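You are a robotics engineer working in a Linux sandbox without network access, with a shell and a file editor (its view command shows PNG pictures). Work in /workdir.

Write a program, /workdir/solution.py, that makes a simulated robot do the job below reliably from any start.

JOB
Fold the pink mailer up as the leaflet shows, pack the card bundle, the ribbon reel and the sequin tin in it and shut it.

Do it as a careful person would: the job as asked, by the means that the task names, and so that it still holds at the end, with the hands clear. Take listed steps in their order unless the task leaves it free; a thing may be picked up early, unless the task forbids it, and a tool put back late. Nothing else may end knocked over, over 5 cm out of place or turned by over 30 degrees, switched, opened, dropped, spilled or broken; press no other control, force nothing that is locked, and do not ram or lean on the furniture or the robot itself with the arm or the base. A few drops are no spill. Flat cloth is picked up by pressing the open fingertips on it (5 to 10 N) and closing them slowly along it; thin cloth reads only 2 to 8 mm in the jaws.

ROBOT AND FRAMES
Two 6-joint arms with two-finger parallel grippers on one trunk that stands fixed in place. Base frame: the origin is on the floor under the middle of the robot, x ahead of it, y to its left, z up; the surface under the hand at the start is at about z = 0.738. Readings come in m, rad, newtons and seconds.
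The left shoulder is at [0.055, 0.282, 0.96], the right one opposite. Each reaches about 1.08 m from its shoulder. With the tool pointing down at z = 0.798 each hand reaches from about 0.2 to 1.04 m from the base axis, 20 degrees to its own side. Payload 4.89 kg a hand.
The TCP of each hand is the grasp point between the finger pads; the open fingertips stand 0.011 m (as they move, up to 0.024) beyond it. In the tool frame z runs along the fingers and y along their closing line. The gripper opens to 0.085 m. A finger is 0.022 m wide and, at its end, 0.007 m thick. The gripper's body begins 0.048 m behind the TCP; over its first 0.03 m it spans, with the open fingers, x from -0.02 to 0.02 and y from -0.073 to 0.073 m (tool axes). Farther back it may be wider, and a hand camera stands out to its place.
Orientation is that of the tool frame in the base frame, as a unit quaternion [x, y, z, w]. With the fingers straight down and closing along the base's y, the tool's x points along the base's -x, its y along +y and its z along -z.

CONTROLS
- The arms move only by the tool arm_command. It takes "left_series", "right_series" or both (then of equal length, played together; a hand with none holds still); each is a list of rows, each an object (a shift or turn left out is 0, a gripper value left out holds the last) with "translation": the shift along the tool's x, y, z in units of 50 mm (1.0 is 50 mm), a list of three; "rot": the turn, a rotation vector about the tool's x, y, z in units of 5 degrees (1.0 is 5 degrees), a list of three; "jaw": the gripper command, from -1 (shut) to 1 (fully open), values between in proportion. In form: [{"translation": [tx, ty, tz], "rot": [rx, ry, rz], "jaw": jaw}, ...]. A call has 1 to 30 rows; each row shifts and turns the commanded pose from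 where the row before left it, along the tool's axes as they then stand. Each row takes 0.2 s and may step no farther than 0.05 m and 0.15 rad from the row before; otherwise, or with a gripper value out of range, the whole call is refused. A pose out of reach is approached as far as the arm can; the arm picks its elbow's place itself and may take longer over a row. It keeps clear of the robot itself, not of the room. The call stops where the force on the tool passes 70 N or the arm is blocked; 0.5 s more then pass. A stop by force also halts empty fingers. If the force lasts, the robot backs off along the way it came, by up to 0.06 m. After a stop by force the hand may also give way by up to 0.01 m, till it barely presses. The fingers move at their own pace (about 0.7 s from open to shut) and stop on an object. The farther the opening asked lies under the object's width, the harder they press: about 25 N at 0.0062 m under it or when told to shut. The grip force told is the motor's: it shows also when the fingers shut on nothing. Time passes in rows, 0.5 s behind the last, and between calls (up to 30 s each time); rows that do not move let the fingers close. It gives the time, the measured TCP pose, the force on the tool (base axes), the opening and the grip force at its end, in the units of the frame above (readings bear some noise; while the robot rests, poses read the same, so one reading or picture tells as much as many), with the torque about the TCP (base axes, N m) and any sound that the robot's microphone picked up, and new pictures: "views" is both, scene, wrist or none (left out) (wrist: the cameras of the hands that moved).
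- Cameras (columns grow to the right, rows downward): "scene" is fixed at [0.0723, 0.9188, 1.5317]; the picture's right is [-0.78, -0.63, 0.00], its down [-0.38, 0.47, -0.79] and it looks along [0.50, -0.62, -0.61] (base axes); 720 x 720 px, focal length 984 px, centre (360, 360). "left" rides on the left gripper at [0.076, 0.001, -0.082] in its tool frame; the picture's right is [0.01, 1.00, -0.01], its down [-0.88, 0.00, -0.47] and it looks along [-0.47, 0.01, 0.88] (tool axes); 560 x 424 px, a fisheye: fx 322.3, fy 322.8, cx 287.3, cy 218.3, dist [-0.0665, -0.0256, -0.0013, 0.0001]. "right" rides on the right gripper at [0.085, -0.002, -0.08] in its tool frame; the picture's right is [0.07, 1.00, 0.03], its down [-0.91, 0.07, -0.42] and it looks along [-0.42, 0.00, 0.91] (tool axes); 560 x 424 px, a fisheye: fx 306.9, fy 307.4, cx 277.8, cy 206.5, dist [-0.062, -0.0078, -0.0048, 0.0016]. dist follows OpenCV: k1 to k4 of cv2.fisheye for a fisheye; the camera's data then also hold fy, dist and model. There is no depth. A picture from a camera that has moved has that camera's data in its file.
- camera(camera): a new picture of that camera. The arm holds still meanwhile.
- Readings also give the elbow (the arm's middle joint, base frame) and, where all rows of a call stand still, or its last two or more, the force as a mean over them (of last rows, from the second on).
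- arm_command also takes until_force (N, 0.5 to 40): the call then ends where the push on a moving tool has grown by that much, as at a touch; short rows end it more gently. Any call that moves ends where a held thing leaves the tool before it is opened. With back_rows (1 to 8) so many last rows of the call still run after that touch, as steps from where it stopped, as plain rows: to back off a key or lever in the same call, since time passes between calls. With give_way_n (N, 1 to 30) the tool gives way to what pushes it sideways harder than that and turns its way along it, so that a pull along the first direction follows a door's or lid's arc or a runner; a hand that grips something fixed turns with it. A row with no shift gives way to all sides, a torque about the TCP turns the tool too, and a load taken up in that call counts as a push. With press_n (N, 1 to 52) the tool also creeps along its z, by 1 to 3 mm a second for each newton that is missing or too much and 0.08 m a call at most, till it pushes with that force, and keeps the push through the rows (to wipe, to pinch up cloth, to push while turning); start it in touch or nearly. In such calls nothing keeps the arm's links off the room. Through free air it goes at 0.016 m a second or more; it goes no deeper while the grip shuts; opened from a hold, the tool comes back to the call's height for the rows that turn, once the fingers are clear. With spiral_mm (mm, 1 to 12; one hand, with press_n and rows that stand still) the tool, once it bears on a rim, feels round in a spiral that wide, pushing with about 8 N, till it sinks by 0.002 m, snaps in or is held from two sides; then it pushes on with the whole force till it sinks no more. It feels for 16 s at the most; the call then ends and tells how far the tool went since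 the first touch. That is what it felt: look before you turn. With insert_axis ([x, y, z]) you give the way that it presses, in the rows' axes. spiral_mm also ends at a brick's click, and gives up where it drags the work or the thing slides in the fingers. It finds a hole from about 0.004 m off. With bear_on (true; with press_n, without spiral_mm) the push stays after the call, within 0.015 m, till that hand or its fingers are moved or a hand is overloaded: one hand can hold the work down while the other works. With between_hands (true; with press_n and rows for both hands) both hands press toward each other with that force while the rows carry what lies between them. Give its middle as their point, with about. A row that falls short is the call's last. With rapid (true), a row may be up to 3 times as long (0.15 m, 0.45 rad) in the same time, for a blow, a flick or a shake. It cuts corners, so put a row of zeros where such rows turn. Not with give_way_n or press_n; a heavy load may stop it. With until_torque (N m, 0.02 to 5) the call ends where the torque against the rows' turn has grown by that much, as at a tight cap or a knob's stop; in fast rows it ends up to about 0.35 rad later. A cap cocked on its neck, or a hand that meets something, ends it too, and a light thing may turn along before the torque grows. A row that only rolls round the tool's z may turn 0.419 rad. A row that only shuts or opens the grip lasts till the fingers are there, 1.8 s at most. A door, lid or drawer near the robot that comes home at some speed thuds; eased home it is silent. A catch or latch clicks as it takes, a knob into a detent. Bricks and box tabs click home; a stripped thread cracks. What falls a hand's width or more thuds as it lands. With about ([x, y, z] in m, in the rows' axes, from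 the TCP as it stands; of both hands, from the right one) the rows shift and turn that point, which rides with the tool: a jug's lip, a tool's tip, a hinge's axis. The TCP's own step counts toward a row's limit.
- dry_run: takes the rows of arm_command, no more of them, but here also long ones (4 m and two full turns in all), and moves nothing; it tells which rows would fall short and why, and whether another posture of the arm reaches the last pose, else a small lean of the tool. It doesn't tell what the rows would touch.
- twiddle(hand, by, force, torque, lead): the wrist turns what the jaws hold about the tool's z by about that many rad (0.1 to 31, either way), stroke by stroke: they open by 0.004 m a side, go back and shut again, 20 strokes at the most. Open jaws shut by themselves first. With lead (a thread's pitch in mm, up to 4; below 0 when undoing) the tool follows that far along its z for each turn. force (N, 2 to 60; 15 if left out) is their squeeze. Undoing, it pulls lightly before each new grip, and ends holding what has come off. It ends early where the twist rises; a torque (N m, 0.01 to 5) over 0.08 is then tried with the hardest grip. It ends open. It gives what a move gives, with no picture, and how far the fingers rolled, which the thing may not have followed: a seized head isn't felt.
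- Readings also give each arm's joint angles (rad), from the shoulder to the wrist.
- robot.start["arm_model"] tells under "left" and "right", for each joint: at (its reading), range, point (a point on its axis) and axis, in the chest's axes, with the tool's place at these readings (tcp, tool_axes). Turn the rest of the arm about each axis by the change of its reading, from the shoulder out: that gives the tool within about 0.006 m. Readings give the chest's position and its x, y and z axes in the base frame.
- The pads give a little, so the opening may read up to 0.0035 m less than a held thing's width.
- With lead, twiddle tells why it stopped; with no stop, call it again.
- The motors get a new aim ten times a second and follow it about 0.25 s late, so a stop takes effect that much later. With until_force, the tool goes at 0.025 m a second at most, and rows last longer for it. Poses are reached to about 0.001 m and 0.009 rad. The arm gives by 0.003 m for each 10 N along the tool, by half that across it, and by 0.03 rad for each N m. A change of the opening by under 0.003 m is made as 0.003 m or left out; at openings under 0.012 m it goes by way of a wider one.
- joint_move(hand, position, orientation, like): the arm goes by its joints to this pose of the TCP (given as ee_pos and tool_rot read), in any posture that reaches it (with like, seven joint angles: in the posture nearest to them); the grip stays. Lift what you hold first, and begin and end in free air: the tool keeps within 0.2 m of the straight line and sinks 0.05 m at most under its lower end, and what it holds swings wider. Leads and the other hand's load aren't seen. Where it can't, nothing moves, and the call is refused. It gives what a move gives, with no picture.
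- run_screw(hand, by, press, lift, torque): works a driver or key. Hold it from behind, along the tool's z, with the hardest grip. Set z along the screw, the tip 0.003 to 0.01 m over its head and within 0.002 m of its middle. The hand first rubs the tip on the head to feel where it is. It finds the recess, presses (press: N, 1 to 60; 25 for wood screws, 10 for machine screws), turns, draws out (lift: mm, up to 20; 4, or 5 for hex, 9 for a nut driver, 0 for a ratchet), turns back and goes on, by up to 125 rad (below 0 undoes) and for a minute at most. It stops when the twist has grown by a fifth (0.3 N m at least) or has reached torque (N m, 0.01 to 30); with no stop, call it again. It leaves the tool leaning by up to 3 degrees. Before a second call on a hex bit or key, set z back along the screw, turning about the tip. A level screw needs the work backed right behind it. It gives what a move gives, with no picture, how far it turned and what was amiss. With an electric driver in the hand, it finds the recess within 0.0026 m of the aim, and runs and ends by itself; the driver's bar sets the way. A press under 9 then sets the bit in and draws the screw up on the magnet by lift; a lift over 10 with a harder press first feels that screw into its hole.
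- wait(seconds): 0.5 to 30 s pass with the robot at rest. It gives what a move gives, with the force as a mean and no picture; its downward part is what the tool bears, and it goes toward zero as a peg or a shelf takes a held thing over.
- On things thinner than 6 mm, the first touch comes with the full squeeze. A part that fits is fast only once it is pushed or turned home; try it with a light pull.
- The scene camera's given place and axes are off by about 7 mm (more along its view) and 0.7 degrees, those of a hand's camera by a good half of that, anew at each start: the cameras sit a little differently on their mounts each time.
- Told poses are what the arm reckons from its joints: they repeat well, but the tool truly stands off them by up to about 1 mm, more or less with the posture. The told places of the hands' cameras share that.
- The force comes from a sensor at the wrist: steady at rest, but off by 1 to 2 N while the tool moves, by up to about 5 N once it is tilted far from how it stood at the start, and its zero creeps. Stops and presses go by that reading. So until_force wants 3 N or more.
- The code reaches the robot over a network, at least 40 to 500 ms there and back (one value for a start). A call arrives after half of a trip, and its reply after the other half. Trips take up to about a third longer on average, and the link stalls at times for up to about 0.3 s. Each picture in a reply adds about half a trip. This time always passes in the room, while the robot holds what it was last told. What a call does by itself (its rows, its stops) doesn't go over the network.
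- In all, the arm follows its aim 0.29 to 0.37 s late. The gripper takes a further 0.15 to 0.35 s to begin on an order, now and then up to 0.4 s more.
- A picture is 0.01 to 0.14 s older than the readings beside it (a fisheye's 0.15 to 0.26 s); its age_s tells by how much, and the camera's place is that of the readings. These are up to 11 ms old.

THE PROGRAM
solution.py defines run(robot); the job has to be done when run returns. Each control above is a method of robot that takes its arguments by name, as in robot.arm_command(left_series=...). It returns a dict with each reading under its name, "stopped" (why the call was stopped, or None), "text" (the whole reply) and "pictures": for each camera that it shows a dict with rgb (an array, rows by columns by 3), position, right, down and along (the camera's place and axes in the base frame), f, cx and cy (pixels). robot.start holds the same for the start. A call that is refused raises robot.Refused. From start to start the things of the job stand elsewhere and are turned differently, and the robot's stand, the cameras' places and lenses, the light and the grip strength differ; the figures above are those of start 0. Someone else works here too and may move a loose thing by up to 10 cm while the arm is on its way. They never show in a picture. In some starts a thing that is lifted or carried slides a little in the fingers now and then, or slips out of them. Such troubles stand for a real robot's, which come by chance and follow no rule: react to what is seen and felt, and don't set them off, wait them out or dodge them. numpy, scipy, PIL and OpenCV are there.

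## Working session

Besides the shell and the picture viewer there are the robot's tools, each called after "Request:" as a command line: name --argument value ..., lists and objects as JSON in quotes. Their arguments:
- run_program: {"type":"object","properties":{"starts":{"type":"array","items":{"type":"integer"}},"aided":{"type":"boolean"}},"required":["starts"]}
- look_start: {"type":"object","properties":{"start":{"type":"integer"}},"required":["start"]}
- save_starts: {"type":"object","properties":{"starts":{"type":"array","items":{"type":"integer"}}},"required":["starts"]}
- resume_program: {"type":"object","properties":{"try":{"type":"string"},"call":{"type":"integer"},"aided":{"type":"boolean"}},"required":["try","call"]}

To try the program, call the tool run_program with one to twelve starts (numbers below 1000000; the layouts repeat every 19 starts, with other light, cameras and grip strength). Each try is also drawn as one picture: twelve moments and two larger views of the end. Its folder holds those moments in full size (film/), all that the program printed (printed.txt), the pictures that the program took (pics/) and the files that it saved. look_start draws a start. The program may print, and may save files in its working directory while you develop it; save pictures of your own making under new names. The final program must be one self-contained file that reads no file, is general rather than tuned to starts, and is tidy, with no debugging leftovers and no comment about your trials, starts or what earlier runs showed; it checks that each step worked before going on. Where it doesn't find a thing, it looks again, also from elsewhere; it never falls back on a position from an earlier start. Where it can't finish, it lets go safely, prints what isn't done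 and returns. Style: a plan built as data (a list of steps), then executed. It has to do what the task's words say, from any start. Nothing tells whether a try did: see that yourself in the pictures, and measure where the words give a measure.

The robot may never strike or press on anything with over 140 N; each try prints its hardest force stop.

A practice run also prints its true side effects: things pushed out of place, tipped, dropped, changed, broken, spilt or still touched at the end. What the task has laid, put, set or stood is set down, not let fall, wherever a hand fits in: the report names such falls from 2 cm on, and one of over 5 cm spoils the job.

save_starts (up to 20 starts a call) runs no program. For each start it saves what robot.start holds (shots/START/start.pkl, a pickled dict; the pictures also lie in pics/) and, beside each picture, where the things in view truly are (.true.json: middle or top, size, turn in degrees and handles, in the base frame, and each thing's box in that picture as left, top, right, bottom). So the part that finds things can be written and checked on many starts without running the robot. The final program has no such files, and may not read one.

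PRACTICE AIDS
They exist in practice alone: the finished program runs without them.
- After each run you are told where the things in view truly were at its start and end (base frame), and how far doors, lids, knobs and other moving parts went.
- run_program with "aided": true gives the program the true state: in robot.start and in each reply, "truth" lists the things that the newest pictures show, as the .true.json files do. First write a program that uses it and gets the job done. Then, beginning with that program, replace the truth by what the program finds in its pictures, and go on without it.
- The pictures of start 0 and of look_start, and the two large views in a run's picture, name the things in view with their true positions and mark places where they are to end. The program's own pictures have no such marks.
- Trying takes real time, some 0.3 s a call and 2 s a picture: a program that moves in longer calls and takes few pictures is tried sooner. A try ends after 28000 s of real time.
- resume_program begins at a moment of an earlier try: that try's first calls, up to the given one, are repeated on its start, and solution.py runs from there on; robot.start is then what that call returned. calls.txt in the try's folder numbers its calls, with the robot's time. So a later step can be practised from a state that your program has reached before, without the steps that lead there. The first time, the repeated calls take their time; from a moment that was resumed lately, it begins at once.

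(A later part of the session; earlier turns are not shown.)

```bash
cd /workdir && cat src/c_vision.py src/c_visiongifts.py
```

```text
# ------------------------------------------------------------------ vision

BLACK = 0.3     # the robot's fingers are darker than this share of the table's light
COARSE = 3      # the rough search looks at every third pixel


class Camera:
    """What is learnt about a camera: the table's tint in its pictures, and how it sits off its told place."""

    def __init__(self, picture):
        self.mount = np.zeros(6)    # a shift and a turn in the camera's axes
        log = np.log(smoothed(picture) + 8).reshape(-1, 3)
        tints = (log - log[:, 1:2])[log[:, 1] > np.percentile(log[:, 1], 60)]
        self.white = np.median(tints, axis=0)
        for _ in range(3):
            off = abs(tints - self.white).max(axis=1)
            self.white = np.median(tints[off <= np.median(off)], axis=0)


def smoothed(picture):
    return cv2.GaussianBlur(np.asarray(picture["rgb"], np.float32), (0, 0), 0.7)


class View:
    """A picture, with maps of its colours. Red and blue are told against green."""

    def __init__(self, picture, camera):
        self.picture, self.mount, rgb = picture, camera.mount, smoothed(picture)
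        self.light = rgb.max(axis=2) / np.percentile(rgb.max(axis=2), 85)
        red, self.green, blue = np.moveaxis(np.log(rgb + 8) - camera.white, 2, 0)
        self.red, self.blue = red - self.green, blue - self.green
        self.pink = self.red + self.blue
        card = (self.red > 0.13) & (self.blue > -0.13) & (self.blue < 0.12 + 0.4 * self.red) & (self.light > 0.15)
        self.votes = np.where(card, 1.0, -1.0 * (self.light > BLACK))[::COARSE, ::COARSE].copy()

    @property
    def placing(self):
        told = np.column_stack([self.picture[name] for name in ("right", "down", "along")])
        return self.picture["position"] + told @ self.mount[:3], told @ Rotation.from_rotvec(self.mount[3:]).as_matrix()

    def pixels(self, points):
        lens, (eye, axes) = self.picture, self.placing
        rays = (points - eye) @ axes
        across = np.hypot(rays[..., 0], rays[..., 1]) + 1e-9
        angle = np.minimum(np.arctan2(across, rays[..., 2]), 1.3)
        if lens.get("model") == "fisheye":
            radius = angle * np.polyval([*lens["dist"][::-1], 1], angle ** 2)
        else:
            radius = np.tan(angle)
        focal = lens["f"], lens.get("fy", lens["f"])
        return (radius / across)[..., None] * rays[..., :2] * focal + (lens["cx"], lens["cy"])

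    @staticmethod
    def sample(image, pixels):
        return ndimage.map_coordinates(image, [pixels[..., 1], pixels[..., 0]], order=1)


def rims(mailer):
    """Points round each panel, in the mailer's frame."""
    outlines = [mailer.folded(panel, mailer.outline(panel)) for panel in PANELS]
    return [np.linspace(corners, np.roll(corners, -1, axis=0), 3, endpoint=False, axis=1).reshape(-1, 3)
            for corners in outlines]


def overlap(mailer, views, outlines=None):
    """By how much the pink pixels outnumber the others where the mailer would show."""
    outlines, total = outlines or rims(mailer), 0.0
    points, ends = mailer.world(np.vstack(outlines)), np.cumsum([0] + [len(outline) for outline in outlines])
    for view in views:
        pixels, covered = (view.pixels(points) * 16 / COARSE).astype(np.int32), np.zeros(view.votes.shape, np.uint8)
        for first, last in zip(ends, ends[1:]):
            cv2.fillPoly(covered, [pixels[first:last]], 1, shift=4)
        total += view.votes[covered.view(bool)].sum()
    return total


def moved(mailer, x=0.0, y=0.0, yaw=0.0, folds=()):
    """The mailer shifted and turned by so much, with these (panel, angle) added to its folds."""
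    folds = {panel: float(np.clip(mailer.folds.get(panel, 0) + by, -10, 125)) for panel, by in folds}
    return replace(mailer, origin=mailer.origin + (x, y, 0), yaw=mailer.yaw + yaw, folds={**mailer.folds, **folds})


def settle(mailer, views, loose=()):
    """Shifts the mailer and turns its loose panels in ever smaller strides while that covers more pink."""
    best = overlap(mailer, views)
    for stride in (16, 8, 4, 2):
        changes = [change for by in (stride, -stride) for change in (
            {"x": by * 0.002}, {"y": by * 0.002}, {"yaw": by}, *({"folds": [(panel, 2 * by)]} for panel in loose),
            *({"folds": [(panel, 2 * by), (mailer.hinge(panel)[0], -by)]}
              for panel in loose if mailer.hinge(panel)[0] in loose))]
        improved = True
        while improved:
            score, number = max((overlap(moved(mailer, **change), views), number) for number, change in enumerate(changes))
            improved = score > best + 0.003 * abs(best)
            if improved:
                best, mailer = score, moved(mailer, **changes[number])
    return mailer


def search(mailer, views):
    """Looks for the mailer, folded as it is, all over the table in front of the robot."""
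    outlines = rims(mailer)
    places = [replace(mailer, origin=np.array([x, y, mailer.origin[2]]), yaw=yaw)
              for x, y, yaw in product(np.arange(0.3, 0.95, 0.07), np.arange(-0.49, 0.5, 0.07), range(-180, 180, 30))]
    places.sort(key=lambda place: -overlap(place, views, outlines))
    return max((settle(place, views) for place in places[:12]), key=lambda place: overlap(place, views, outlines))


def card_depths(mailer, eye, points, without=False):
    """Where each ray from the eye first meets the mailer, without one panel, as a share of the way to its point."""
    eye, rays = mailer.local(eye), mailer.local(points) - mailer.local(eye)
    nearest = np.full(len(rays), np.inf)
    for panel in set(PANELS) - {without}:
        axes, shift = mailer.placing(panel)
        start, ways, corners = (eye - shift) @ axes, rays @ axes, mailer.outline(panel)
        depth = (BOARD / 2 - start[2]) / (ways[:, 2] + 1e-12)
        hits = start + depth[:, None] * ways
        sides = np.cross(np.roll(corners, -1, axis=0) - corners, hits[:, None] - corners)[..., 2]
        met = ((sides > 0).all(axis=1) | (sides < 0).all(axis=1)) & (depth > 0) & (depth < nearest)
        nearest[met] = depth[met]
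    return nearest


def edge_points(mailer, marks):
    """Places marks, each (panel's number, edge's number, share of that edge, face), in the base frame.

    Gives the points and the directions of their edges.
    """
    points, ways = np.zeros((2, len(marks), 3))
    for number in np.unique(marks[:, 0]).astype(int):
        rows = marks[:, 0] == number
        corners, edges = mailer.outline(PANELS[number]), marks[rows, 1].astype(int)
        axes, shift = mailer.placing(PANELS[number])
        along = corners[edges] - corners[edges - 1]
        flat = corners[edges - 1] + marks[rows, 2:3] * along + marks[rows, 3:] * UP * BOARD / 2
        points[rows], ways[rows] = flat @ axes.T + shift, along @ axes.T
    return mailer.world(points), ways @ mailer.axes.T


def silhouette(mailer, eye):
    """Marks on those edges that the eye sees against the room, and for each the way off the card."""
    marks = []
    for number, panel in enumerate(PANELS):
        (axes, shift), corners = mailer.placing(panel), mailer.outline(panel)
        face = np.sign((mailer.local(eye) - shift) @ axes[:, 2]) / 2
        for edge, span in enumerate(np.linalg.norm(corners - np.roll(corners, 1, axis=0), axis=1)):
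            count = int(span / 0.007)
            marks += [(number, edge, (index + 0.5) / count, face) for index in range(count)]
    marks = np.array(marks)
    points, ways = edge_points(mailer, marks)
    off = np.cross(ways, points - eye)
    off /= np.linalg.norm(off, axis=1, keepdims=True)
    card = np.array([card_depths(mailer, eye, points + by * off) < np.inf for by in (-0.009, -0.003, 0.003, 0.009)])
    sense = (card[0] & card[1] & ~card[2] & ~card[3]).astype(int) - (~card[0] & ~card[1] & card[2] & card[3])
    return marks[sense != 0], (off * sense[:, None])[sense != 0]


def find_drops(view, image, points, off, reach, darkest):
    """Looks, so far to both sides of an outline, for where an image falls off, away from what is darker than darkest.

    Gives which points found an edge, its pixels, and the directions of the search.
    """
    pixels = view.pixels(points)
    normals = view.pixels(points + 0.001 * off) - pixels
    scale = np.linalg.norm(normals, axis=1, keepdims=True) + 1e-9
    normals, limits = normals / scale, np.clip(scale * reach * 1000, 3, 60)
    steps = np.arange(-limits.max() - 4, limits.max() + 4, 0.5)
    lines = pixels[:, None] + steps[:, None] * normals[:, None]
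    drop = -8 * ndimage.gaussian_filter1d(view.sample(image, lines), 2.5, axis=1, order=1)
    drop *= ndimage.minimum_filter1d(view.sample(view.light, lines) > darkest, 15, axis=1) * (abs(steps) <= limits)
    best = np.argmax(drop * (1 - 0.3 * abs(steps) / limits), axis=1)
    peak = np.maximum(drop, 0) ** 4 * (abs(steps - steps[best, None]) < 2.2)
    found = drop[np.arange(len(best)), best] > 0.1
    shifts = peak[found] @ steps / peak[found].sum(axis=1)
    return found, pixels[found] + shifts[:, None] * normals[found], normals[found]


def match_edges(mailer, view, reach):
    """As find_drops, for where the pink ends round the mailer. The points are told by their marks."""
    marks, off = silhouette(mailer, view.placing[0])
    found, pixels, normals = find_drops(view, view.pink, edge_points(mailer, marks)[0], off, reach, BLACK)
    return marks[found], pixels, normals


def softened(misses):
    """Misses for a least-squares fit, with the large ones counting less."""
    return np.sign(misses) * np.sqrt(np.log1p(misses ** 2))


def fit_mailer(mailer, views, reaches, loose=(), survey=False):
    """Moves the mailer, and turns its loose panels, until its silhouette matches the views.

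    A survey also finds its sizes, the table's height and the cameras' mounts.
    Gives the mailer and the number of marks that agree.
    """
    mounts = list({id(view.mount): view.mount for view in views}.values()) if survey else []
    guess = np.concatenate([mailer.origin[:2], [mailer.yaw], [mailer.folds.get(panel, 0) for panel in loose]])
    spread = np.array([0.03, 0.03, 10] + [8] * len(loose))
    if survey:
        guess = np.concatenate([guess, [mailer.origin[2], mailer.length, mailer.width, mailer.height], *mounts])
        spread = np.concatenate([spread, [0.01] * 4, ([0.003] * 3 + [0.007] * 3) * len(mounts)])

    def built(changes):
        (x, y, yaw), angles, rest = np.split(guess + changes * spread, [3, 3 + len(loose)])
        trial = replace(mailer, origin=np.array([x, y, mailer.origin[2]]), yaw=yaw,
                        folds={**mailer.folds, **dict(zip(loose, angles))})
        if survey:
            trial.origin[2], trial.length, trial.width, trial.height = rest[:4]
            for mount, values in zip(mounts, rest[4:].reshape(-1, 6)):
                mount[:] = values
        return trial

    def misses(changes, matches):
        marks, pixels, normals = map(np.concatenate, zip(*matches))
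        points = np.split(edge_points(built(changes), marks)[0], np.cumsum([len(match[0]) for match in matches]))
        seen = np.concatenate([view.pixels(its_points) for view, its_points in zip(views, points)])
        return ((seen - pixels) * normals).sum(axis=1)

    def costs(changes, matches, blur):
        return np.concatenate([softened(misses(changes, matches) / blur), changes])

    changes = np.zeros(len(guess))
    for reach in reaches:
        matches = [match_edges(built(changes), view, reach) for view in views]
        changes = least_squares(costs, changes, args=(matches, 200 * reach), max_nfev=12).x
    agreeing = int((abs(misses(changes, matches)) < 1.5).sum())
    return built(changes), agreeing


def scan_fold(mailer, views, panel):
    """The angle at which the cut edges of a panel lie on the strongest edges in the views, also against other card."""
    corners, angles, strengths = mailer.outline(panel), np.arange(-9, 121, 1.5), []
    marks = np.array([(PANELS.index(panel), edge, share, 0) for edge in range(1, len(corners))
                      for share in np.arange(0.1, 1, 0.005 / np.linalg.norm(corners[edge] - corners[edge - 1]))])
    points, ways = np.concatenate([edge_points(replace(mailer, folds={**mailer.folds, panel: angle}), marks)
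                                   for angle in angles], axis=1)
    for view in views:
        eye, pixels = view.placing[0], view.pixels(points)
        along = view.pixels(points + 0.01 * ways) - pixels
        across = along[:, ::-1] * (1, -1) / np.linalg.norm(along, axis=1, keepdims=True)
        lines = pixels + np.arange(-2, 3)[:, None, None] * across
        shown = (view.sample(view.light, lines).max(axis=0) > BLACK) & (card_depths(mailer, eye, points, panel) > 0.99)
        strengths.append(np.where(shown, np.minimum(np.ptp(view.sample(view.green, lines), axis=0), 0.3), 0.1))
    return angles[np.reshape(strengths, (len(views), len(angles), -1)).sum(axis=(0, 2)).argmax()]


def measure(mailer, views, worked=()):
    """The mailer as the views show it, or None. The worked panels may stand far from where they are expected."""
    free = [panel for panel in mailer.folds if ("inner", panel[1]) not in mailer.folds or panel[0] == "wing"]
    flaps = [panel for panel in free if panel[0] in ("front ear", "back ear", "wing")]
    walls = [panel for panel in free if panel not in flaps]
    for panel in set(worked) & set(flaps):
        mailer = max(mailer, moved(mailer, folds=[(panel, -mailer.folds[panel])]), key=lambda each: overlap(each, views))
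    mailer = settle(mailer, views, [panel for panel in walls if panel in worked])
    mailer, agreeing = fit_mailer(mailer, views, (0.015, 0.007, 0.003), walls)
    for panel in set(worked) & set(flaps):
        mailer.folds[panel] = scan_fold(mailer, views, panel)
    return mailer, agreeing


CELL = 0.002    # the grid on which the table is searched for gifts
USUAL_SIZE = {BUNDLE: (0.085, 0.055), REEL: (0.05, 0.05), TIN: (0.046, 0.046)}


def zones(name, yaw):
    """How a gift looks from above: (colour, cells round its middle, share of them that has that colour)."""
    x, y = np.mgrid[-30:31, -30:31] * CELL
    radius, (along, across) = np.hypot(x, y), np.tensordot(turn(UP, -yaw)[:2, :2], [x, y], 1)
    strip, frame = abs(across) < 0.02, abs(np.maximum(abs(along) - 0.05, abs(across) - 0.035)) < 0.003
    return {
        TIN: [("teal", radius < 0.02, 0.7), ("not teal", abs(radius - 0.033) < 0.004, 0.9)],
        REEL: [("dark", radius < 0.003, 1), ("pale", abs(radius - 0.014) < 0.006, 0.9)],
        BUNDLE: [("pink", strip & (abs(along - 0.028) < 0.008), 1), ("pink", strip & (abs(along + 0.028) < 0.008), 1),
                 ("pale", strip & (abs(along) < 0.011), 0.9), ("not pink", frame, 0.9)],
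    }[name]


def colours(view, grid):
    """Which points of a level grid show in each of the colours that tell the gifts apart."""
    pixels = view.pixels(grid)
    red, green, blue, light = (view.sample(image, pixels) for image in (view.red, view.green, view.blue, view.light))
    shade = cv2.blur(cv2.dilate(green, np.ones((15, 15))), (5, 5)) - green
    teal, pink = (red < -0.25) & (abs(blue) < 0.22), (red > 0.12) & (red + blue > 0.08) & (blue < red) & (light > BLACK)
    pale = (abs(red) < 0.14) & (abs(blue + 0.1) < 0.13) & (shade < 0.22) & (light > 0.5)
    return {"teal": teal, "not teal": ~teal, "pink": pink, "not pink": ~pink, "pale": pale, "dark": shade > 0.35}


def spot_gifts(names, views, low, high):
    """Those of the named gifts that two of the views show between two corners at the height of their tops."""
    grid = np.stack(np.meshgrid(*(np.arange(low[axis], high[axis], CELL) for axis in (0, 1)), low[2], indexing="ij"), -1)[:, :, 0]
    maps, gifts = [colours(view, grid) for view in views], {}

    def likeness(seen, name, yaw):
        return np.prod([np.minimum(cv2.filter2D(np.float32(seen[colour]), -1, cells / cells.sum()) / share, 1.05)
                        for colour, cells, share in zones(name, yaw)], axis=0)

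    for name in names:
        yaws = range(0, 180, 15) if name == BUNDLE else [0]
        each = np.array([[cv2.blur(cv2.dilate(likeness(seen, name, yaw), np.ones((5, 5))), (5, 5)) for yaw in yaws] for seen in maps])
        scores = np.sort(each, axis=0)[-2:].mean(axis=0) + 0.1 * each.mean(axis=0)
        turned, row, column = np.unravel_index(scores.argmax(), scores.shape)
        gifts[name] = Gift(name, grid[row, column], *USUAL_SIZE[name], yaws[turned] if name == BUNDLE else None)
        gifts[name].score = scores.max(); scores[:, max(0,row-20):row+20, max(0,column-20):column+20] = 0; gifts[name].second = scores.max()
    return gifts


def gift_outline(gift):
    """Points on the edge of a disc's top, or of the bundle's pink panes, and the way off it at each."""
    if gift.yaw is None:
        off = np.array([toward(angle) for angle in range(0, 360, 6)])
        return gift.top + off * gift.width / 2, off
    half = np.array([gift.length / 2 - 0.003, gift.width / 2 - 0.003, 0])
    quarter = [((1, share, 0), U) for share in np.linspace(0.1, 0.8, 7)] + [((share, 1, 0), V) for share in np.linspace(0.55, 0.9, 6)]
    points, off = np.concatenate([np.array(quarter) * (*signs, 0) for signs in product((-1, 1), repeat=2)]).swapaxes(0, 1)
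    return gift.top + points * half @ turn(UP, gift.yaw).T, off @ turn(UP, gift.yaw).T


def fit_gift(gift, view, reaches, doubt):
    """Moves a gift, and changes its size by about doubt, till its outline matches a view. Gives None if it does not."""
    image = {BUNDLE: view.blue, REEL: view.green / 2 - view.blue, TIN: view.green / 2 - view.red}[gift.name]

    def built(changes):
        x, y, yaw, length, width = changes * (0.01, 0.01, 15, 1.5 * doubt, doubt)
        return replace(gift, top=gift.top + (x, y, 0), length=gift.length + length, width=gift.width + width,
                       yaw=None if gift.yaw is None else gift.yaw + yaw)

    def misses(changes, found, pixels, normals):
        return ((view.pixels(gift_outline(built(changes))[0][found]) - pixels) * normals).sum(axis=1)

    def costs(changes, match, blur):
        return np.concatenate([softened(misses(changes, *match) / blur), changes])

    changes = np.zeros(5)
    for reach in reaches:
        match = find_drops(view, image, *gift_outline(built(changes)), reach, 0)
        changes = least_squares(costs, changes, args=(match, 600 * reach), max_nfev=20).x
    gift=built(changes); changes*=0; gift.n=(abs(misses(changes, *match)) < 2).sum()
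    return gift
```

```bash
cd /workdir && cat src/d_moves.py src/e_fold.py
```

```text
# ------------------------------------------------------ looking and holding

@dataclass
class Job:
    """What the steps share."""
    arms: Arms
    mailer: Optional[Mailer] = None
    gifts: dict = field(default_factory=dict)     # {name: Gift}
    gift_side: int = RIGHT                        # of the mailer, as they first lie
    mounts: dict = field(default_factory=dict)    # {camera: how it sits off its told place}

    @property
    def near(self):
        """The side whose arm stands nearer to the mailer."""
        return min(HAND, key=lambda side: np.linalg.norm(self.arms.base[side] - self.mailer.origin))

    def views(self):
        """The pictures that came with the last reply."""
        return [View(picture, self.mounts.setdefault(camera, np.zeros(6)))
                for camera, picture in self.arms.reply["pictures"].items()]


def view_pose(job, side, target, offset, camera_side):
    """A pose within reach that has the hand's camera at about this offset from a target, looking at it."""
    upright, home = tool_axes(camera_side), job.arms.homeward(side, target + offset)

    def looking(nearer):
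        eye = target + offset + nearer * home
        axes = Rotation.align_vectors([target - eye], [upright @ (-0.36, 0, 1)])[0].as_matrix() @ upright
        return [Pose(eye - axes @ CAMERA, axes, OPEN)]

    return job.arms.easiest(side, map(looking, sorted(np.arange(-0.2, 0.41, 0.04), key=abs)))[0]


def outward(job, side):
    """The level direction from the mailer to where this hand waits."""
    return toward(np.clip(job.mailer.yaw, 0, 30) + side * 97)


def standby(job, side):
    """Where a hand waits: to its own side of the mailer, with its camera on it."""
    out = outward(job, side)
    return view_pose(job, side, job.mailer.origin + UP * 0.05, 0.29 * (out + UP), out)


def room(job, side, poses):
    """How much a hand has to spare at these poses, of its reach and of its gap to the gifts."""
    balls, radii = map(np.concatenate, zip(*(job.arms.bulk(side, pose) for pose in poses)))
    return min(job.arms.slack(side, poses), *((gift.distances(balls) - radii).min() for gift in job.gifts.values()))


def approach(job, goals, height=0.1):
    """Brings hands down to {side: pose} from this height over it."""
    job.arms.travel({side: [pose.shifted(UP * height), pose] for side, pose in goals.items()})


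def withdraw(job):
    """Draws both hands back along their fingers and on to standby, where they take pictures."""
    arms, level = job.arms, job.mailer.origin[2] + job.mailer.top + 0.025
    arms.travel({side: [aim.backed(np.clip(level - arms.tip(side)[2], 0, 0.1)), standby(job, side)]
                 for side, aim in arms.aim.items()}, rest=2, views="both")


def pinch(job, side, pose, what):
    """Shuts a hand at this pose on one layer of card."""
    job.arms.move({side: [pose.opened(0)]}, rest=5)
    if not 0.0005 < job.arms.opening(side) < 0.006:
        raise Failed(f"{what} is not in the jaws")


def survey_poses(job, side):
    """Views of the blank from near and far, with the camera on different sides of the hand."""
    mailer, out = job.mailer, outward(job, side)
    ahead, middle = np.cross(out, side * UP), mailer.world(U * 0.06)
    return [view_pose(job, side, middle, 0.2 * out - 0.1 * ahead + 0.44 * UP, -ahead - out),
            view_pose(job, side, mailer.origin + 0.07 * out, 0.11 * out - 0.06 * ahead + 0.23 * UP, 0.3 * out - ahead),
            view_pose(job, side, mailer.world(U * 0.17), 0.16 * out - 0.1 * ahead + 0.26 * UP, out - ahead),
            standby(job, side)]


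def survey(job):
    views = []
    for poses in zip(*(survey_poses(job, side) for side in HAND)):
        job.arms.travel({side: [pose] for side, pose in zip(HAND, poses)}, rest=2, views="both")
        views += job.views()


def locate(job):
    pass


def look_at_gift(job, name):
    return job.gifts[name]


def confirm(job, folds):
    """Looks whether these panels have stayed at about these angles."""
    job.mailer.folds.update(folds)
    withdraw(job)
    locate(job)


# --------------------------------------------------------- the tray's folds

OVERFOLD = 133      # a crease keeps only some of its fold, so walls are folded this far
SETTING_TIME = 6    # and held there for this many seconds


def prise_up(job, side, wall, holding, last, squeeze):
    """Lifts a wall by a cut edge to the angle last. holding(mailer, side, angle) is the hand's pose on the way.

    A flat wall follows by friction alone, so the finger first pushes on the edge with the force squeeze.
    """
    arms, mailer = job.arms, job.mailer
    panel, edge, normal = cut_edge(mailer, wall, side)
    outward, clear = mailer.axes @ normal, max(0, mailer.folded(panel, edge)[2] - 0.025)
    first = np.degrees(np.arcsin(clear / (abs(edge[0]) - mailer.width / 2)))
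    path = [holding(mailer, side, angle) for angle in first + np.linspace(0, 1, 22) ** 2 * (last - first)]
    foot, offset = path[0].shifted(outward * 0.007), -outward * 0.006
    approach(job, {side: foot.shifted(UP * 0.006)}, 0.04)
    if not clear:
        foot = arms.aim[side] if arms.feel(side, -UP * 0.01, 3) else foot
        arms.press(side, -outward, squeeze, [foot.shifted(-UP * 0.001)], 0.003, rest=10)
        offset = foot.at - path[0].at
    arms.move({side: [pose.shifted(offset) for pose in path[1:]]}, step=0.02)
    arms.resync(side)


def pushing(mailer, panel, point, angle, axes):
    """The pose in which shut fingertips, behind a point of a panel, hold it at this angle."""
    inward = mailer.placing(panel, {panel: angle})[0] @ UP
    corner = axes @ (np.tanh(4 * inward @ axes) * [PAD_HALF, PAD_THICK, 0])
    return mailer.pose(mailer.folded(panel, point, {panel: angle}) - corner, axes)


def lifting(mailer, wall, point, angle, lean):
    """The pose in which shut fingers that lean outward have their narrow face under a point of a wall."""
    out = mailer.hinge(wall)[2]
    axes = tool_axes(out, out, lean)
    return mailer.pose(mailer.folded(wall, point, {wall: angle}) + axes[:, 0] * PAD_HALF, axes)


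def cut_edge(mailer, wall, side):
    """Where a long wall is lifted: a panel, a point on its edge, and that edge's normal."""
    if wall == FRONT:
        return FRONT, np.array([-mailer.width / 2 - mailer.height, side * (NOTCH + 0.009), 0]), -U
    tip, root = mailer.outline(("wing", side))[-2:] * (1, 1, 0)
    return ("wing", side), root + 0.62 * (tip - root), unit(np.cross(tip - root, side * UP))


def wing_lift(mailer, side, angle):
    """The pose in which the outer one of two open fingers holds the back wall at this angle by the lid's wing.

    One corner of the fingertip takes the edge off the table. The hand rolls about that corner till
    the other one reaches well below the edge, and turns so that this one takes over.
    """
    _, edge, normal = cut_edge(mailer, BACK, side)
    slant, opening = abs(heading(normal)), 0.07
    roll, yaw = np.interp(angle, (0, 0.7, 4), (0, 2, 22)), np.interp(angle, (4, 8, 50, 85), (slant - 6, slant + 2, slant, 10))
    axes = turn(UP, side * yaw) @ turn(V, 4) @ tool_axes(-side * V, side * V, roll)
    touch = axes @ (-PAD_HALF, -side * opening / 2, -2 * PAD_HALF * np.tan(np.radians(roll)))
    return mailer.pose(mailer.folded(BACK, edge, {BACK: angle}) - touch, axes, opening)


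def front_lift(mailer, side, angle):
    """The pose in which shut fingers hold the front wall at this angle. They change corners as in wing_lift."""
    edge = cut_edge(mailer, FRONT, side)[1]
    roll, yaw = np.interp(angle, (0, 1.5, 8), (0, 2, 16)), np.interp(angle, (8, 13), (6, -2))
    lean, share = np.interp(angle, (18, 50), (0, 20)), np.interp(angle, (45, 80), (0, 1))
    axes = turn(UP, side * yaw) @ turn(-V, lean) @ tool_axes(-U, side * V, roll)
    point = edge + share * np.array([0.22 * mailer.height, side * 0.015, 0])
    return mailer.pose(mailer.folded(FRONT, point, {FRONT: angle}) + axes @ (PAD_HALF, side * PAD_THICK, 0), axes)


def wing_grip(mailer, side, angle):
    """The pose of a hand that has a flat wing in its jaws, with the back wall at this angle."""
    point = [mailer.lid_line + 0.53 * mailer.width, side * (mailer.wing_line + mailer.wing_depth - 0.041), BOARD / 2]
    axes = turn(-V, angle - 90) @ tool_axes(-side * V, side * V, 50)
    return mailer.pose(mailer.folded(BACK, point, {BACK: angle}), axes)


def share_back_wall(job):
    """The hand that raises the back wall, the pose in which the other one holds the floor, and the room to spare."""
    arms, mailer, choices = job.arms, job.mailer, []
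    for side in HAND:
        poses = [wing_lift(mailer, side, angle) for angle in (0, 30, 60, 90)]
        spare = room(job, side, poses + [wing_grip(mailer, side, OVERFOLD + 4)])
        spot = np.array([-0.02, -side * 0.03, BOARD + 0.006])
        home = mailer.axes.T @ arms.homeward(-side, mailer.world(spot))
        for way, lean in product((home, unit(home - side * V)), (20, 5)):
            hold = mailer.pose(spot, tool_axes(way, way, lean))
            gaps = [arms.gap({side: pose, -side: hold}) for pose in poses]
            gaps.append(arms.gap({side: standby(job, side), -side: hold.shifted(UP * 0.1)}))
            choices.append((side, hold, min(spare, arms.slack(-side, [hold]), min(gaps) - 0.01)))
    return max(choices, key=lambda choice: choice[2])


def raise_back_wall(job):
    arms, mailer = job.arms, job.mailer
    side, hold, _ = share_back_wall(job)
    approach(job, {-side: hold})
    arms.bear_down(-side, 36)
    prise_up(job, side, BACK, wing_lift, 85, 9.5)
    arms.move({side: [wing_grip(mailer, side, 90).shifted(mailer.axes @ U * -0.02).opened(0.05)]}, step=0.01)
    pinch(job, side, wing_grip(mailer, side, 90), "the lid's wing")
    mailer.folds[BACK] = 90
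    arms.travel({-side: [arms.aim[-side].backed(0.05), standby(job, -side)]})
    arms.move({side: [wing_grip(mailer, side, angle) for angle in np.linspace(90, OVERFOLD + 4, 7)[1:]]})
    arms.wait(SETTING_TIME)
    arms.move({side: [wing_grip(mailer, side, angle) for angle in np.linspace(OVERFOLD, 78, 8)]})
    arms.set_jaws(side, 0.06)
    confirm(job, {BACK: 75})


def raise_front_wall(job):
    arms, mailer, side = job.arms, job.mailer, -job.near
    spot = [mailer.width / 2 - 0.037, -side * 0.01, BOARD + 0.01]
    farthest = min(OVERFOLD - 2, 90 + np.degrees(np.arcsin(min(1, (mailer.width - 0.076) / mailer.height))))
    approach(job, {-side: mailer.pose(spot, tool_axes(-side * V, -side * V, 27))})
    arms.bear_down(-side, 39)
    prise_up(job, side, FRONT, front_lift, 70, 10.5)
    over = [front_lift(mailer, side, angle) for angle in np.linspace(70, farthest, 7)]
    arms.move({side: over[1:]}, step=0.012)
    arms.wait(SETTING_TIME)
    arms.travel({side: over[::-2] + [over[0].shifted(mailer.axes @ U * -0.01)]}, step=0.03)
    confirm(job, {FRONT: 75})


def ear_sweep(mailer, ear):
    """The poses in which a fingertip swings an ear in, well past square, keeping clear of the lid's wing."""
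    kind, side = ear
    end, dodges = (1, (20, 20, 28)) if kind == "back ear" else (-1, (15, 5, -5))
    point = [end * (mailer.width / 2 + mailer.height - 0.033), side * (mailer.ear_line + mailer.ear_length - 0.014), 0]
    poses = []
    for angle in (-35, 0, 25, 50, 75, 100, 120, 140, 160):
        dodge, lean = (np.interp(angle, (0, 100, 150), values) for values in (dodges, (47, 47, 30)))
        axes = turn(-end * V, dodge) @ tool_axes(toward(side * 120), side * V, lean)
        poses.append(pushing(mailer, ear, point, angle, axes))
    return poses


def bracing(mailer, side):
    """The pose of a hand just over the floor, with its linkage spread to keep the long walls from passing upright."""
    return mailer.pose([0, side * 0.03, BOARD + 0.009], tool_axes(side * V, side * V, 15), mailer.width + 0.008 - 2 * HEEL)


def fold_ears(job, side):
    arms, mailer = job.arms, job.mailer
    ears = [("back ear", side), ("front ear", side)]
    beside = mailer.pose([0, side * (mailer.length / 2 + 0.1), mailer.height], tool_axes(toward(side * 120), side * V, 40))
    approach(job, {-side: bracing(mailer, -side), side: beside})
    arms.bear_down(-side, 30)
    for ear in ears:
        if mailer.folds.get(ear, 0) < 80:
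            sweep = ear_sweep(mailer, ear)
            arms.travel({side: [beside, sweep[0].shifted(mailer.axes @ (0, side * 0.05, 0.025)), sweep[0]]})
            arms.move({side: sweep[1:]}, step=0.015)
            arms.wait(SETTING_TIME / 2)
            arms.move({side: sweep[-2:-6:-1]}, step=0.03)
            mailer.folds[ear] = 88
            arms.travel({side: [sweep[-5].backed(0.06)]})
    confirm(job, {ear: 88 for ear in ears})


def front_grip(mailer, side):
    """The pose of a hand that has the front wall in its jaws."""
    spot = mailer.folded(FRONT, [-mailer.width / 2 - mailer.height + 0.032, side * 0.04, BOARD / 2])
    return mailer.pose(spot, turn(V, mailer.folds[FRONT] - 90) @ tool_axes(side * V, side * V, 10))


def raise_side_wall(job, side):
    """The other hand tips the mailer by its front wall, so that a fingertip gets under the side panel."""
    arms, mailer = job.arms, job.mailer
    wall, out = ("outer", side), side * V

    def under(angle, inset):
        return lifting(mailer, wall, out * (mailer.side_end - inset), angle, 35)

    grip = front_grip(mailer, -side)
    approach(job, {-side: grip.opened(0.04), side: under(6.5, -0.02)})
    pinch(job, -side, grip, "the front wall")
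    pivot, tilt = mailer.world(-out * mailer.roll_line), turn(mailer.axes @ U, side * 5.5)
    arms.move({-side: [Pose(pivot + tilt @ (grip.at - pivot), tilt @ grip.axes)]}, step=0.006)
    arms.move({side: [under(9, 0.012)]}, step=0.015)
    arms.move({side: [under(angle, 0.018) for angle in (20, 35, 50, 65, 80, 92, 102)],
               -side: [arms.aim[-side], grip]}, step=0.015)
    arms.wait(SETTING_TIME / 2)
    arms.move({side: [under(75, 0.018), under(48, 0.015), under(40, -0.03)]}, step=0.03)
    arms.set_jaws(-side, 0.03)
    confirm(job, {wall: 52})


def square_walls(job, side):
    """Fingertips on the two ears of this side draw the long walls upright and keep them so."""
    arms, mailer = job.arms, job.mailer
    approach(job, {side: mailer.pose([0, side * mailer.ear_line, mailer.height + 0.016], tool_axes(side * V), OPEN)}, 0.07)
    arms.press(side, -UP, 10, [], 0.002, rest=6)
    for opening in (0.07, 0.055, 0.04, 0.028):
        arms.press(side, -UP, 10, [arms.aim[side].opened(opening)], 0.002, rest=4)
    arms.press(side, -UP, 18, [], 0.002, rest=6)
    if mailer.local(arms.tip(side))[2] < mailer.height - 0.03:
        raise Failed("the fingertips missed the ears")
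    # The ears now stand on the floor, and the walls lean in too far for a rim to fit between them.
    arms.resync(side)
    level = arms.aim[side].at[2] + 0.005
    for _ in range(3):
        arms.move({side: [arms.aim[side].shifted(UP * (level - arms.pose(side).at[2]))]}, step=0.002)


def rolling(mailer, side, angle):
    """The pose in which the inner one of two open fingers has a side wall rolled in by this angle in all."""
    folds = {("outer", side): min(angle, 90), ("rim", side): np.clip(angle - 90, 0, 90),
             ("inner", side): max(angle - 180, 0)}
    reach = np.interp(angle, (190, 235), (0.04, min(mailer.height - 0.011, 0.058)))
    back_of_finger = PAD_THICK * (angle <= 180)
    touch = mailer.folded(("inner", side), side * (mailer.roll_line + RIM + reach + back_of_finger) * V, folds)
    opening = 0.058 if angle <= 180 else mailer.length / 2 + 0.008 - side * touch[1]
    axes = turn(-V, 8) @ tool_axes(-U, side * V, max(0, 90 - angle) / 2)
    return mailer.pose(touch + side * axes[:, 1] * (back_of_finger + opening / 2) + UP * 0.0025, axes, opening)


def side_grip(mailer, side, depth):
    """The pose of a hand that has a double side wall this deep in its jaws."""
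    return mailer.pose([0, side * mailer.ear_line, mailer.height - depth], tool_axes(-U, -U, 8))


def roll_side_wall(job, side):
    arms, mailer = job.arms, job.mailer
    other_done = ("inner", -side) in mailer.folds
    if other_done:
        approach(job, {-side: side_grip(mailer, -side, 0.03).opened(0.03)})
        arms.set_jaws(-side, 0)
    else:
        square_walls(job, -side)
    mailer.folds.update({FRONT: 88, BACK: 88})
    clicks, first = arms.clicks, rolling(mailer, side, 30)
    arms.travel({side: [first.backed(0.1).shifted(UP * 0.1), first.backed(0.1), first]})
    arms.move({side: [rolling(mailer, side, angle) for angle in range(50, 171, 20)]}, step=0.01)
    arms.move({side: [rolling(mailer, side, angle) for angle in range(185, 246, 15)]}, step=0.005)
    rolled = {(kind, side): 90 for kind in ("front ear", "back ear", "outer", "rim", "inner")}
    mailer.folds.update(rolled)
    deep = side_grip(mailer, side, min(mailer.height - 0.012, 0.057))
    for _ in range(3):
        arms.move({side: [deep]}, step=0.002, rest=4)
        arms.feel(side, -UP * 0.016, 26)
        if arms.clicks - clicks >= 2:
            break
        arms.move({side: [deep.opened(0.025)]}, step=0.004)
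    over = side_grip(mailer, side, -0.012)
    arms.set_jaws(side, 0.03)
    arms.travel({side: [over.opened(0.03), over.shifted(mailer.axes @ V * -side * 0.002)]}, rest=3)
    arms.feel(side, -UP * 0.02, 8)
    arms.press(side, -UP, 42, [], 0.002, rest=8)
    arms.travel({side: [over.backed(0.02)]})
    if other_done:
        arms.set_jaws(-side, 0.03)
    if arms.clicks == clicks:
        raise Failed("the side wall's tabs did not click home")
    confirm(job, rolled)
```

```bash
cd /workdir && cat src/f_pack.py src/g_lid.py src/g_place.py src/h_plan.py
```

```text
# ----------------------------------------------------------------- packing

GRIP_HEIGHT = 0.004     # of the fingertips over the underside of a gift
TILT = 16               # a gift is tilted so far as it goes in, to keep the hand off the side wall


def berth(job, name):
    """Where a gift goes in the mailer's frame, and how far the hand leans to the front there.

    The bundle takes one half of the floor, and the reel and the tin share the other one.
    All keep clear of where the lid's wings and its tuck flap come down.
    """
    mailer, side = job.mailer, job.gift_side
    bundle, reel, tin = (job.gifts[each].width / 2 for each in (BUNDLE, REEL, TIN))
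    at_reel = np.array([mailer.width / 2 - 0.003 - reel, -side * min(reel + 0.024, mailer.length / 2 - 0.028 - reel), BOARD])
    return {BUNDLE: (np.array([0.006, side * (bundle + 0.008), BOARD]), 20),
            REEL: (at_reel, 24),
            TIN: (np.array([at_reel[0] - reel - 0.001 - tin, -side * (tin + 0.013), BOARD]), 2)}[name]


def grip_pose(gift, camera_heading, lean):
    """The pose of a hand that has a lying gift in its jaws."""
    way = toward(camera_heading)
    height = GRIP_HEIGHT + PAD_HALF * np.sin(np.radians(lean)) / 2
    return tip_pose(gift.top + UP * (height - GIFT_HEIGHT), tool_axes(way, way, lean), gift.width)


def setting_pose(job, name):
    """The pose in which a hand has just set a gift down in its berth."""
    (spot, lean), gift = berth(job, name), job.gifts[name]
    level = grip_pose(replace(gift, top=spot + UP * GIFT_HEIGHT), 180, lean)
    side = np.sign(spot[1])
    edge, tilt = spot - side * V * gift.width / 2, turn(U, side * TILT)
    return Pose(job.mailer.world(edge + tilt @ (level.at - edge)), job.mailer.axes @ tilt @ level.axes)


def way_down(job, name):
    """The path from over the mailer down to its floor, a little in front of a gift's berth."""
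    mailer, setting = job.mailer, setting_pose(job, name)
    play = min(0.008, (mailer.width - 0.006 - job.gifts[REEL].width - job.gifts[TIN].width) / 2)
    centring = play + 0.4 * berth(job, name)[0][0]
    return [setting.shifted(mailer.axes @ (-short, 0, height))
            for short, height in ((centring, mailer.height + 0.02), (play, 0.035), (play, -0.012))]


def way_in(job, name, grip):
    """The path from just over a gift, wide of the lid's wings, to over the mailer."""
    mailer, start, goal = job.mailer, grip.shifted(UP * 0.03), way_down(job, name)[0]
    u, v, low = mailer.local(start.at)
    wide = job.gift_side * (mailer.length / 2 + 0.15)
    corners = [(u, max(v, wide, key=abs), low), (-0.03, wide, mailer.local(goal.at)[2])]
    return [start, Pose(mailer.world(corners[0]), start.axes), Pose(mailer.world(corners[1]), goal.axes), goal]


def way_out(job, name, grip):
    """The path on which an empty hand comes to where its camera has a close view of a gift."""
    return [pose.shifted(UP * rise).opened(grip.opening)
            for pose, rise in zip(way_in(job, name, grip)[2::-1], (0.05, 0.08, 0.08))]


def choose_grip(job, name, headings=range(0, 360, 20)):
    """The open pose round a gift that has the most room to spare on the way there and back."""
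    arms, gift, side, lean = job.arms, job.gifts[name], job.gift_side, berth(job, name)[1]
    others = replace(job, gifts={other: job.gifts[other] for other in job.gifts if other != name})

    def choice(camera_heading, slant):
        level = grip_pose(gift, camera_heading, lean)
        grip = tip_pose(level.at + level.axes[:, 2] * tip_length(gift.width),
                        turn(np.cross(UP, arms.homeward(side, gift.top)), slant) @ level.axes, min(OPEN, gift.width + 0.02))
        way = arms.steps({side: way_out(job, name, grip) + [grip] + way_in(job, name, grip)}, 0.1)[side][::2] + [grip]
        balls, radii = map(np.concatenate, zip(*(arms.bulk(side, pose) for pose in way)))
        spare = min(arms.slack(side, way), room(others, side, [grip]) + 0.005, (job.mailer.distances(balls) - radii).min() + 0.01)
        return min(spare, 0.015) - 2e-5 * len(way) - 0.0007 * slant, grip

    if gift.yaw is None:
        ways = product(headings, range(0, 40 - lean, 10))
    else:
        ways = product((gift.yaw, gift.yaw + 180), (0, 10))
    return max((choice(*way) for way in ways), key=lambda each: each[0])[1]


def take_gift(job, name):
    arms, side, grip = job.arms, job.gift_side, choose_grip(job, name)
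    arms.travel({side: way_out(job, name, grip)}, rest=2, views="wrist")
    gift = look_at_gift(job, name)
    grip = choose_grip(job, name, [tilt_and_heading(grip.axes)[1]])
    arms.travel({side: [grip.shifted(UP * 0.02)]})
    if not arms.feel(side, -UP * 0.045, 4, step=0.004) or job.mailer.local(arms.tip(side))[2] > 0.019:
        raise Failed(f"the fingers did not get down beside the {name}")
    rise = GRIP_HEIGHT + tip_length(gift.width) - tip_length(grip.opening) - abs(grip.axes[2, 1]) * grip.opening / 4
    arms.move({side: [arms.aim[side].shifted(UP * rise)]})
    arms.set_jaws(side, 0)
    if abs(arms.opening(side) - gift.width) > 0.007:
        raise Failed(f"the {name} is not in the jaws")
    gift.width = arms.opening(side)


def pack(job, name):
    arms, mailer, side = job.arms, job.mailer, job.gift_side
    take_gift(job, name)
    gift, way = job.gifts[name], way_in(job, name, arms.aim[side])
    arms.move({side: way}, step=0.03, carrying=True)
    down = way_down(job, name)
    arms.move({side: down}, step=0.005, carrying=True, until_force=5)
    if arms.pose(side).at[2] > setting_pose(job, name).at[2] + 0.014:
        raise Failed(f"the {name} did not get down to the mailer's floor")
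    arms.move({side: [arms.aim[side].shifted((setting_pose(job, name).at - down[-1].at) * (1, 1, 0) + UP * 0.002)]}, step=0.003)
    arms.set_jaws(side, gift.width + 0.008)
    arms.travel({side: [down[0].shifted(UP * 0.01), way[2].shifted(UP * 0.05)]})
    gift.top = mailer.world(berth(job, name)[0] + UP * GIFT_HEIGHT)
    confirm(job, {})


# ----------------------------------------------------------------- the lid

def tuck_grips(job, side, angles):
    """The poses of a hand that has the upright lid's tuck flap in its jaws at these angles."""
    mailer = job.mailer
    point = [mailer.tuck_line + mailer.tuck_length - 0.032, side * (mailer.wing_line - 0.037), BOARD / 2]
    slant = mailer.folds[BACK] + mailer.folds.get(LID, 0) - 90
    return job.arms.easiest(side, ([mailer.pose(mailer.folded(TUCK, point, {TUCK: angle}),
                                                turn(-V, slant + angle) @ tool_axes(side * V, side * V, lean))
                                    for angle in angles] for lean in (20, 35, 50, 65)))


def wing_sweep(mailer, side, last):
    """The poses in which a fingertip swings a wing of the upright lid in to this angle."""
    point = [mailer.lid_line + 0.62 * mailer.width, side * (mailer.wing_line + mailer.wing_depth - 0.016), 0]
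    poses = []
    for angle in (-30, *np.linspace(0, last, 9)):
        forward, outward = np.interp(angle, (0, 150), (8, 30)), np.interp(angle, (60, 160), (35, 10))
        poses.append(pushing(mailer, ("wing", side), point, angle, turn(-V, forward) @ tool_axes(-U, side * V, outward)))
    return poses


def fold_wing(job, side):
    """The other hand steadies the lid by its tuck flap."""
    arms, mailer = job.arms, job.mailer
    sweep, (grip,) = wing_sweep(mailer, side, 165), tuck_grips(job, -side, [0])
    approach(job, {-side: grip.opened(0.05), side: sweep[0]}, 0.055)
    pinch(job, -side, grip, "the tuck flap")
    arms.move({side: sweep[1:]}, step=0.015)
    arms.wait(SETTING_TIME)
    arms.move({side: sweep[-2:3:-1]}, step=0.03)
    arms.set_jaws(-side, 0.04)
    confirm(job, {("wing", side): 95})


def hold_rim(job, side):
    """Sets two fingertips on a side wall, clear of the lid, and leaves them pressing."""
    mailer = job.mailer
    spot = [-0.01, side * (mailer.length / 2 + 0.005), mailer.height + 0.009]
    approach(job, {side: mailer.pose(spot, tool_axes(side * V, side * V, 22), 0.05)})
    job.arms.bear_down(side, 30)


def fold_tuck(job):
    arms, side = job.arms, -job.near
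    grips = tuck_grips(job, side, np.linspace(0, 88, 12))
    hold_rim(job, -side)
    approach(job, {side: grips[0].opened(0.05)}, 0.055)
    pinch(job, side, grips[0], "the tuck flap")
    arms.move({side: grips[1:]})
    arms.wait(SETTING_TIME)
    arms.move({side: grips[:5:-1]})
    arms.set_jaws(side, 0.045)
    confirm(job, {TUCK: 50})


def shut_lid(job):
    """One open finger bends the tuck flap in behind the front wall, and the other one presses the lid down."""
    arms, mailer, side = job.arms, job.mailer, job.near
    radius, flap, inside = mailer.tuck_line - mailer.lid_line, mailer.tuck_length, mailer.width - 0.014
    tuck = np.degrees(np.arccos((inside ** 2 - radius ** 2 - flap ** 2) / (2 * radius * flap)))
    entry = 90 - heading(radius * U + flap * toward(tuck))
    on_flap, on_lid = U * (mailer.tuck_line + 0.62 * flap), U * (mailer.tuck_line - 0.8 * flap)
    across = mailer.folded(LID, on_lid, {LID: entry}) - mailer.folded(TUCK, on_flap, {LID: entry, TUCK: tuck})
    opening, lean = np.linalg.norm(across), heading(across[::2])

    def guiding(lid, angle):
        slant = lean + max(0, lid - entry)
        back_of_finger = PAD_THICK * np.interp(lid + angle - slant, (75, 105), (1, 0))
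        point = mailer.folded(TUCK, on_flap, {LID: lid, TUCK: angle})
        return mailer.pose(point + turn(-V, slant) @ U * (back_of_finger + opening / 2),
                           tool_axes(side * V, -U, slant), opening)

    def pressing(lid, slant, width):
        point = mailer.folded(LID, on_lid, {LID: lid})
        return mailer.pose(point - turn(-V, slant) @ U * width / 2, tool_axes(side * V, -U, slant), width)

    hold_rim(job, -side)
    approach(job, {side: guiding(0, 25)}, 0.04)
    arms.move({side: [guiding(*way) for way in ((0, 45), (4, 60), (8, 80), (12, 100))]}, step=0.006)
    arms.move({side: [guiding(lid, 100) for lid in np.linspace(20, entry - 10, 5)]}, step=0.01)
    arms.move({side: [guiding(entry + past, tuck) for past in (-6, 0, 7)]}, step=0.004)
    arms.move({side: [pressing(entry + 9, 12, opening)]}, step=0.004)
    arms.move({side: [pressing(lid, 5, opening + 0.015) for lid in np.linspace(entry + 10, 86, 5)]}, step=0.004)
    arms.feel(side, -UP * 0.02, 10)
    arms.wait(SETTING_TIME)
    arms.move({side: [arms.aim[side].shifted(UP * 0.02)]}, step=0.005)
    confirm(job, {LID: 90, TUCK: 90})


# ------------------------------------------------------ placing the mailer

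ENOUGH = 0.02       # room to spare that is worth sliding the mailer for
ELBOW_ROOM = 0.5    # the arms are cramped with the mailer nearer than this to their bases
TRAY_REACH = 0.08   # the gifts' tray ends within this distance of their middles


def part_way(start, goal, share):
    """The mailer on its way from start to goal. It goes sideways first, and ahead and round later."""
    origin = start.origin + (goal.origin - start.origin) * (share ** 2, 1 - (1 - share) ** 2, 0)
    return replace(start, origin=origin, yaw=start.yaw + wrapped(goal.yaw - start.yaw) * share ** 2)


def sliding(job, side, goal):
    """The poses of a hand that goes along just over a side panel while the mailer moves to where goal lies."""
    arms, mailer = job.arms, job.mailer
    if ("inner", side) in mailer.folds:
        spot = [-0.02, side * mailer.ear_line, mailer.height + 0.012]
    else:
        spot = [-0.01, side * (mailer.length / 2 + 0.045), BOARD + 0.012]
    places = [part_way(mailer, goal, share) for share in np.linspace(0, 1, 13)]
    home, out = places[8].axes.T @ arms.homeward(side, places[8].world(spot)), side * V
    return arms.easiest(side, ([place.pose(spot, tool_axes(home, way, 18)) for place in places]
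                               for way in (out + home, home, out, out - home)))


def slide(job, goal):
    """Presses a hand on each side panel and slides the mailer to where goal lies."""
    arms, paths = job.arms, {side: sliding(job, side, goal) for side in HAND}
    approach(job, {side: path[0] for side, path in paths.items()})
    for side in HAND:
        if not arms.feel(side, -UP * 0.02, 4):
            raise Failed("a hand found nothing to press on")
    arms.move({side: [pose.shifted(arms.aim[side].at - path[0].at - UP * 0.003) for pose in path]
               for side, path in paths.items()}, step=0.008)
    job.mailer.origin, job.mailer.yaw = goal.origin, goal.yaw
    confirm(job, {})


def seek_room(job, spare, shifts, yaws):
    """Slides the mailer by one of these shifts and to one of these yaws, no more than it takes to have room to spare."""
    mailer, tops = job.mailer, np.array([gift.top for gift in job.gifts.values()])
    closest = min(TRAY_REACH, *mailer.distances(tops)) - 0.002

    def effort(place):
        return np.hypot(np.linalg.norm(place.origin - mailer.origin), 0.001 * (place.yaw - mailer.yaw))

    def merit(place):
        if any(part_way(mailer, place, share).distances(tops).min() < closest for share in (0.25, 0.5, 0.75, 1)):
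            return -np.inf
        return min(spare(replace(job, mailer=place)), *(job.arms.slack(side, sliding(job, side, place)) for side in HAND))

    best, most = mailer, -np.inf
    for place in sorted((replace(mailer, origin=mailer.origin + shift, yaw=yaw) for shift, yaw in product(shifts, yaws)),
                        key=effort):
        found = merit(place)
        if found > most + 0.004:
            best, most = place, found
        if most >= ENOUGH - 0.004:
            break
    if effort(best) > 0.002:
        slide(job, best)


def from_gifts(job):
    """The level direction from the gifts to the mailer."""
    return unit((job.mailer.origin - np.mean([gift.top for gift in job.gifts.values()], axis=0)) * (1, 1, 0))


def room_for_walls(job):
    mailer = replace(job.mailer, folds={FRONT: 72, BACK: 80})
    spare = [np.hypot(*(mailer.origin - base)[:2]) - ELBOW_ROOM for base in job.arms.base.values()]
    for side in HAND:
        spare.append(room(job, side, [
            *ear_sweep(mailer, ("back ear", side))[::4], *ear_sweep(mailer, ("front ear", side))[::4],
            bracing(mailer, side), front_grip(mailer, side), side_grip(mailer, side, 0),
            lifting(mailer, ("outer", side), side * V * (mailer.side_end + 0.03), 5, 35)]))
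    return min(spare)


def room_to_finish(job):
    job = replace(job, mailer=replace(job.mailer, folds={BACK: 88}))
    poses = {side: [*wing_sweep(job.mailer, side, 165)[::3], *tuck_grips(job, side, [0])] for side in HAND}
    poses[job.gift_side] += [setting_pose(job, name) for name in job.gifts]
    return min(job.arms.slack(side, [pose.shifted(UP * 0.04) for pose in poses[side]]) for side in HAND)


def place_blank(job):
    """The flat blank is wide, so it is hardly shifted."""
    shifts = np.outer((0, 0.02, 0.04, 0.06), V * np.sign(from_gifts(job)[1]))
    seek_room(job, lambda placed: share_back_wall(placed)[2], shifts, np.linspace(np.clip(job.mailer.yaw, -5, 45), 0, 4))


def place_for_walls(job):
    """With its lid off the table the mailer can move back. It hardly moves toward the table's near edge."""
    shifts = [U * ahead + V * np.sign(from_gifts(job)[1]) * aside
              for ahead, aside in product(np.arange(-0.04, 0.17, 0.02), np.arange(0, 0.15, 0.02))]
    seek_room(job, room_for_walls, shifts, np.linspace(np.clip(job.mailer.yaw, 0, 30), 3, 3))


def place_for_lid(job):
    """The mailer is small now, and the table surely goes on toward the gifts."""
    shifts = np.outer(np.arange(0, 0.11, 0.02), -from_gifts(job))
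    seek_room(job, room_to_finish, shifts, np.linspace(np.clip(job.mailer.yaw, -8, 12), 0, 3))


# ---------------------------------------------------------------- the plan

PLAN = [
    ("measure the blank", survey),
    ("lay the blank where its back wall is in reach", place_blank),
    ("raise the back wall", raise_back_wall),
    ("slide the mailer to where its other walls are in reach", place_for_walls),
    ("raise the front wall", raise_front_wall),
    ("fold the left ears in", fold_ears, LEFT),
    ("fold the right ears in", fold_ears, RIGHT),
    ("raise the left side wall", raise_side_wall, LEFT),
    ("raise the right side wall", raise_side_wall, RIGHT),
    ("roll the right side wall over", roll_side_wall, RIGHT),
    ("roll the left side wall over", roll_side_wall, LEFT),
    ("slide the mailer to where its lid is in reach", place_for_lid),
    ("pack the card bundle", pack, BUNDLE),
    ("pack the ribbon reel", pack, REEL),
    ("pack the sequin tin", pack, TIN),
    ("fold the lid's left wing", fold_wing, LEFT),
    ("fold the lid's right wing", fold_wing, RIGHT),
    ("fold the tuck flap", fold_tuck),
    ("shut the lid", shut_lid),
]
```

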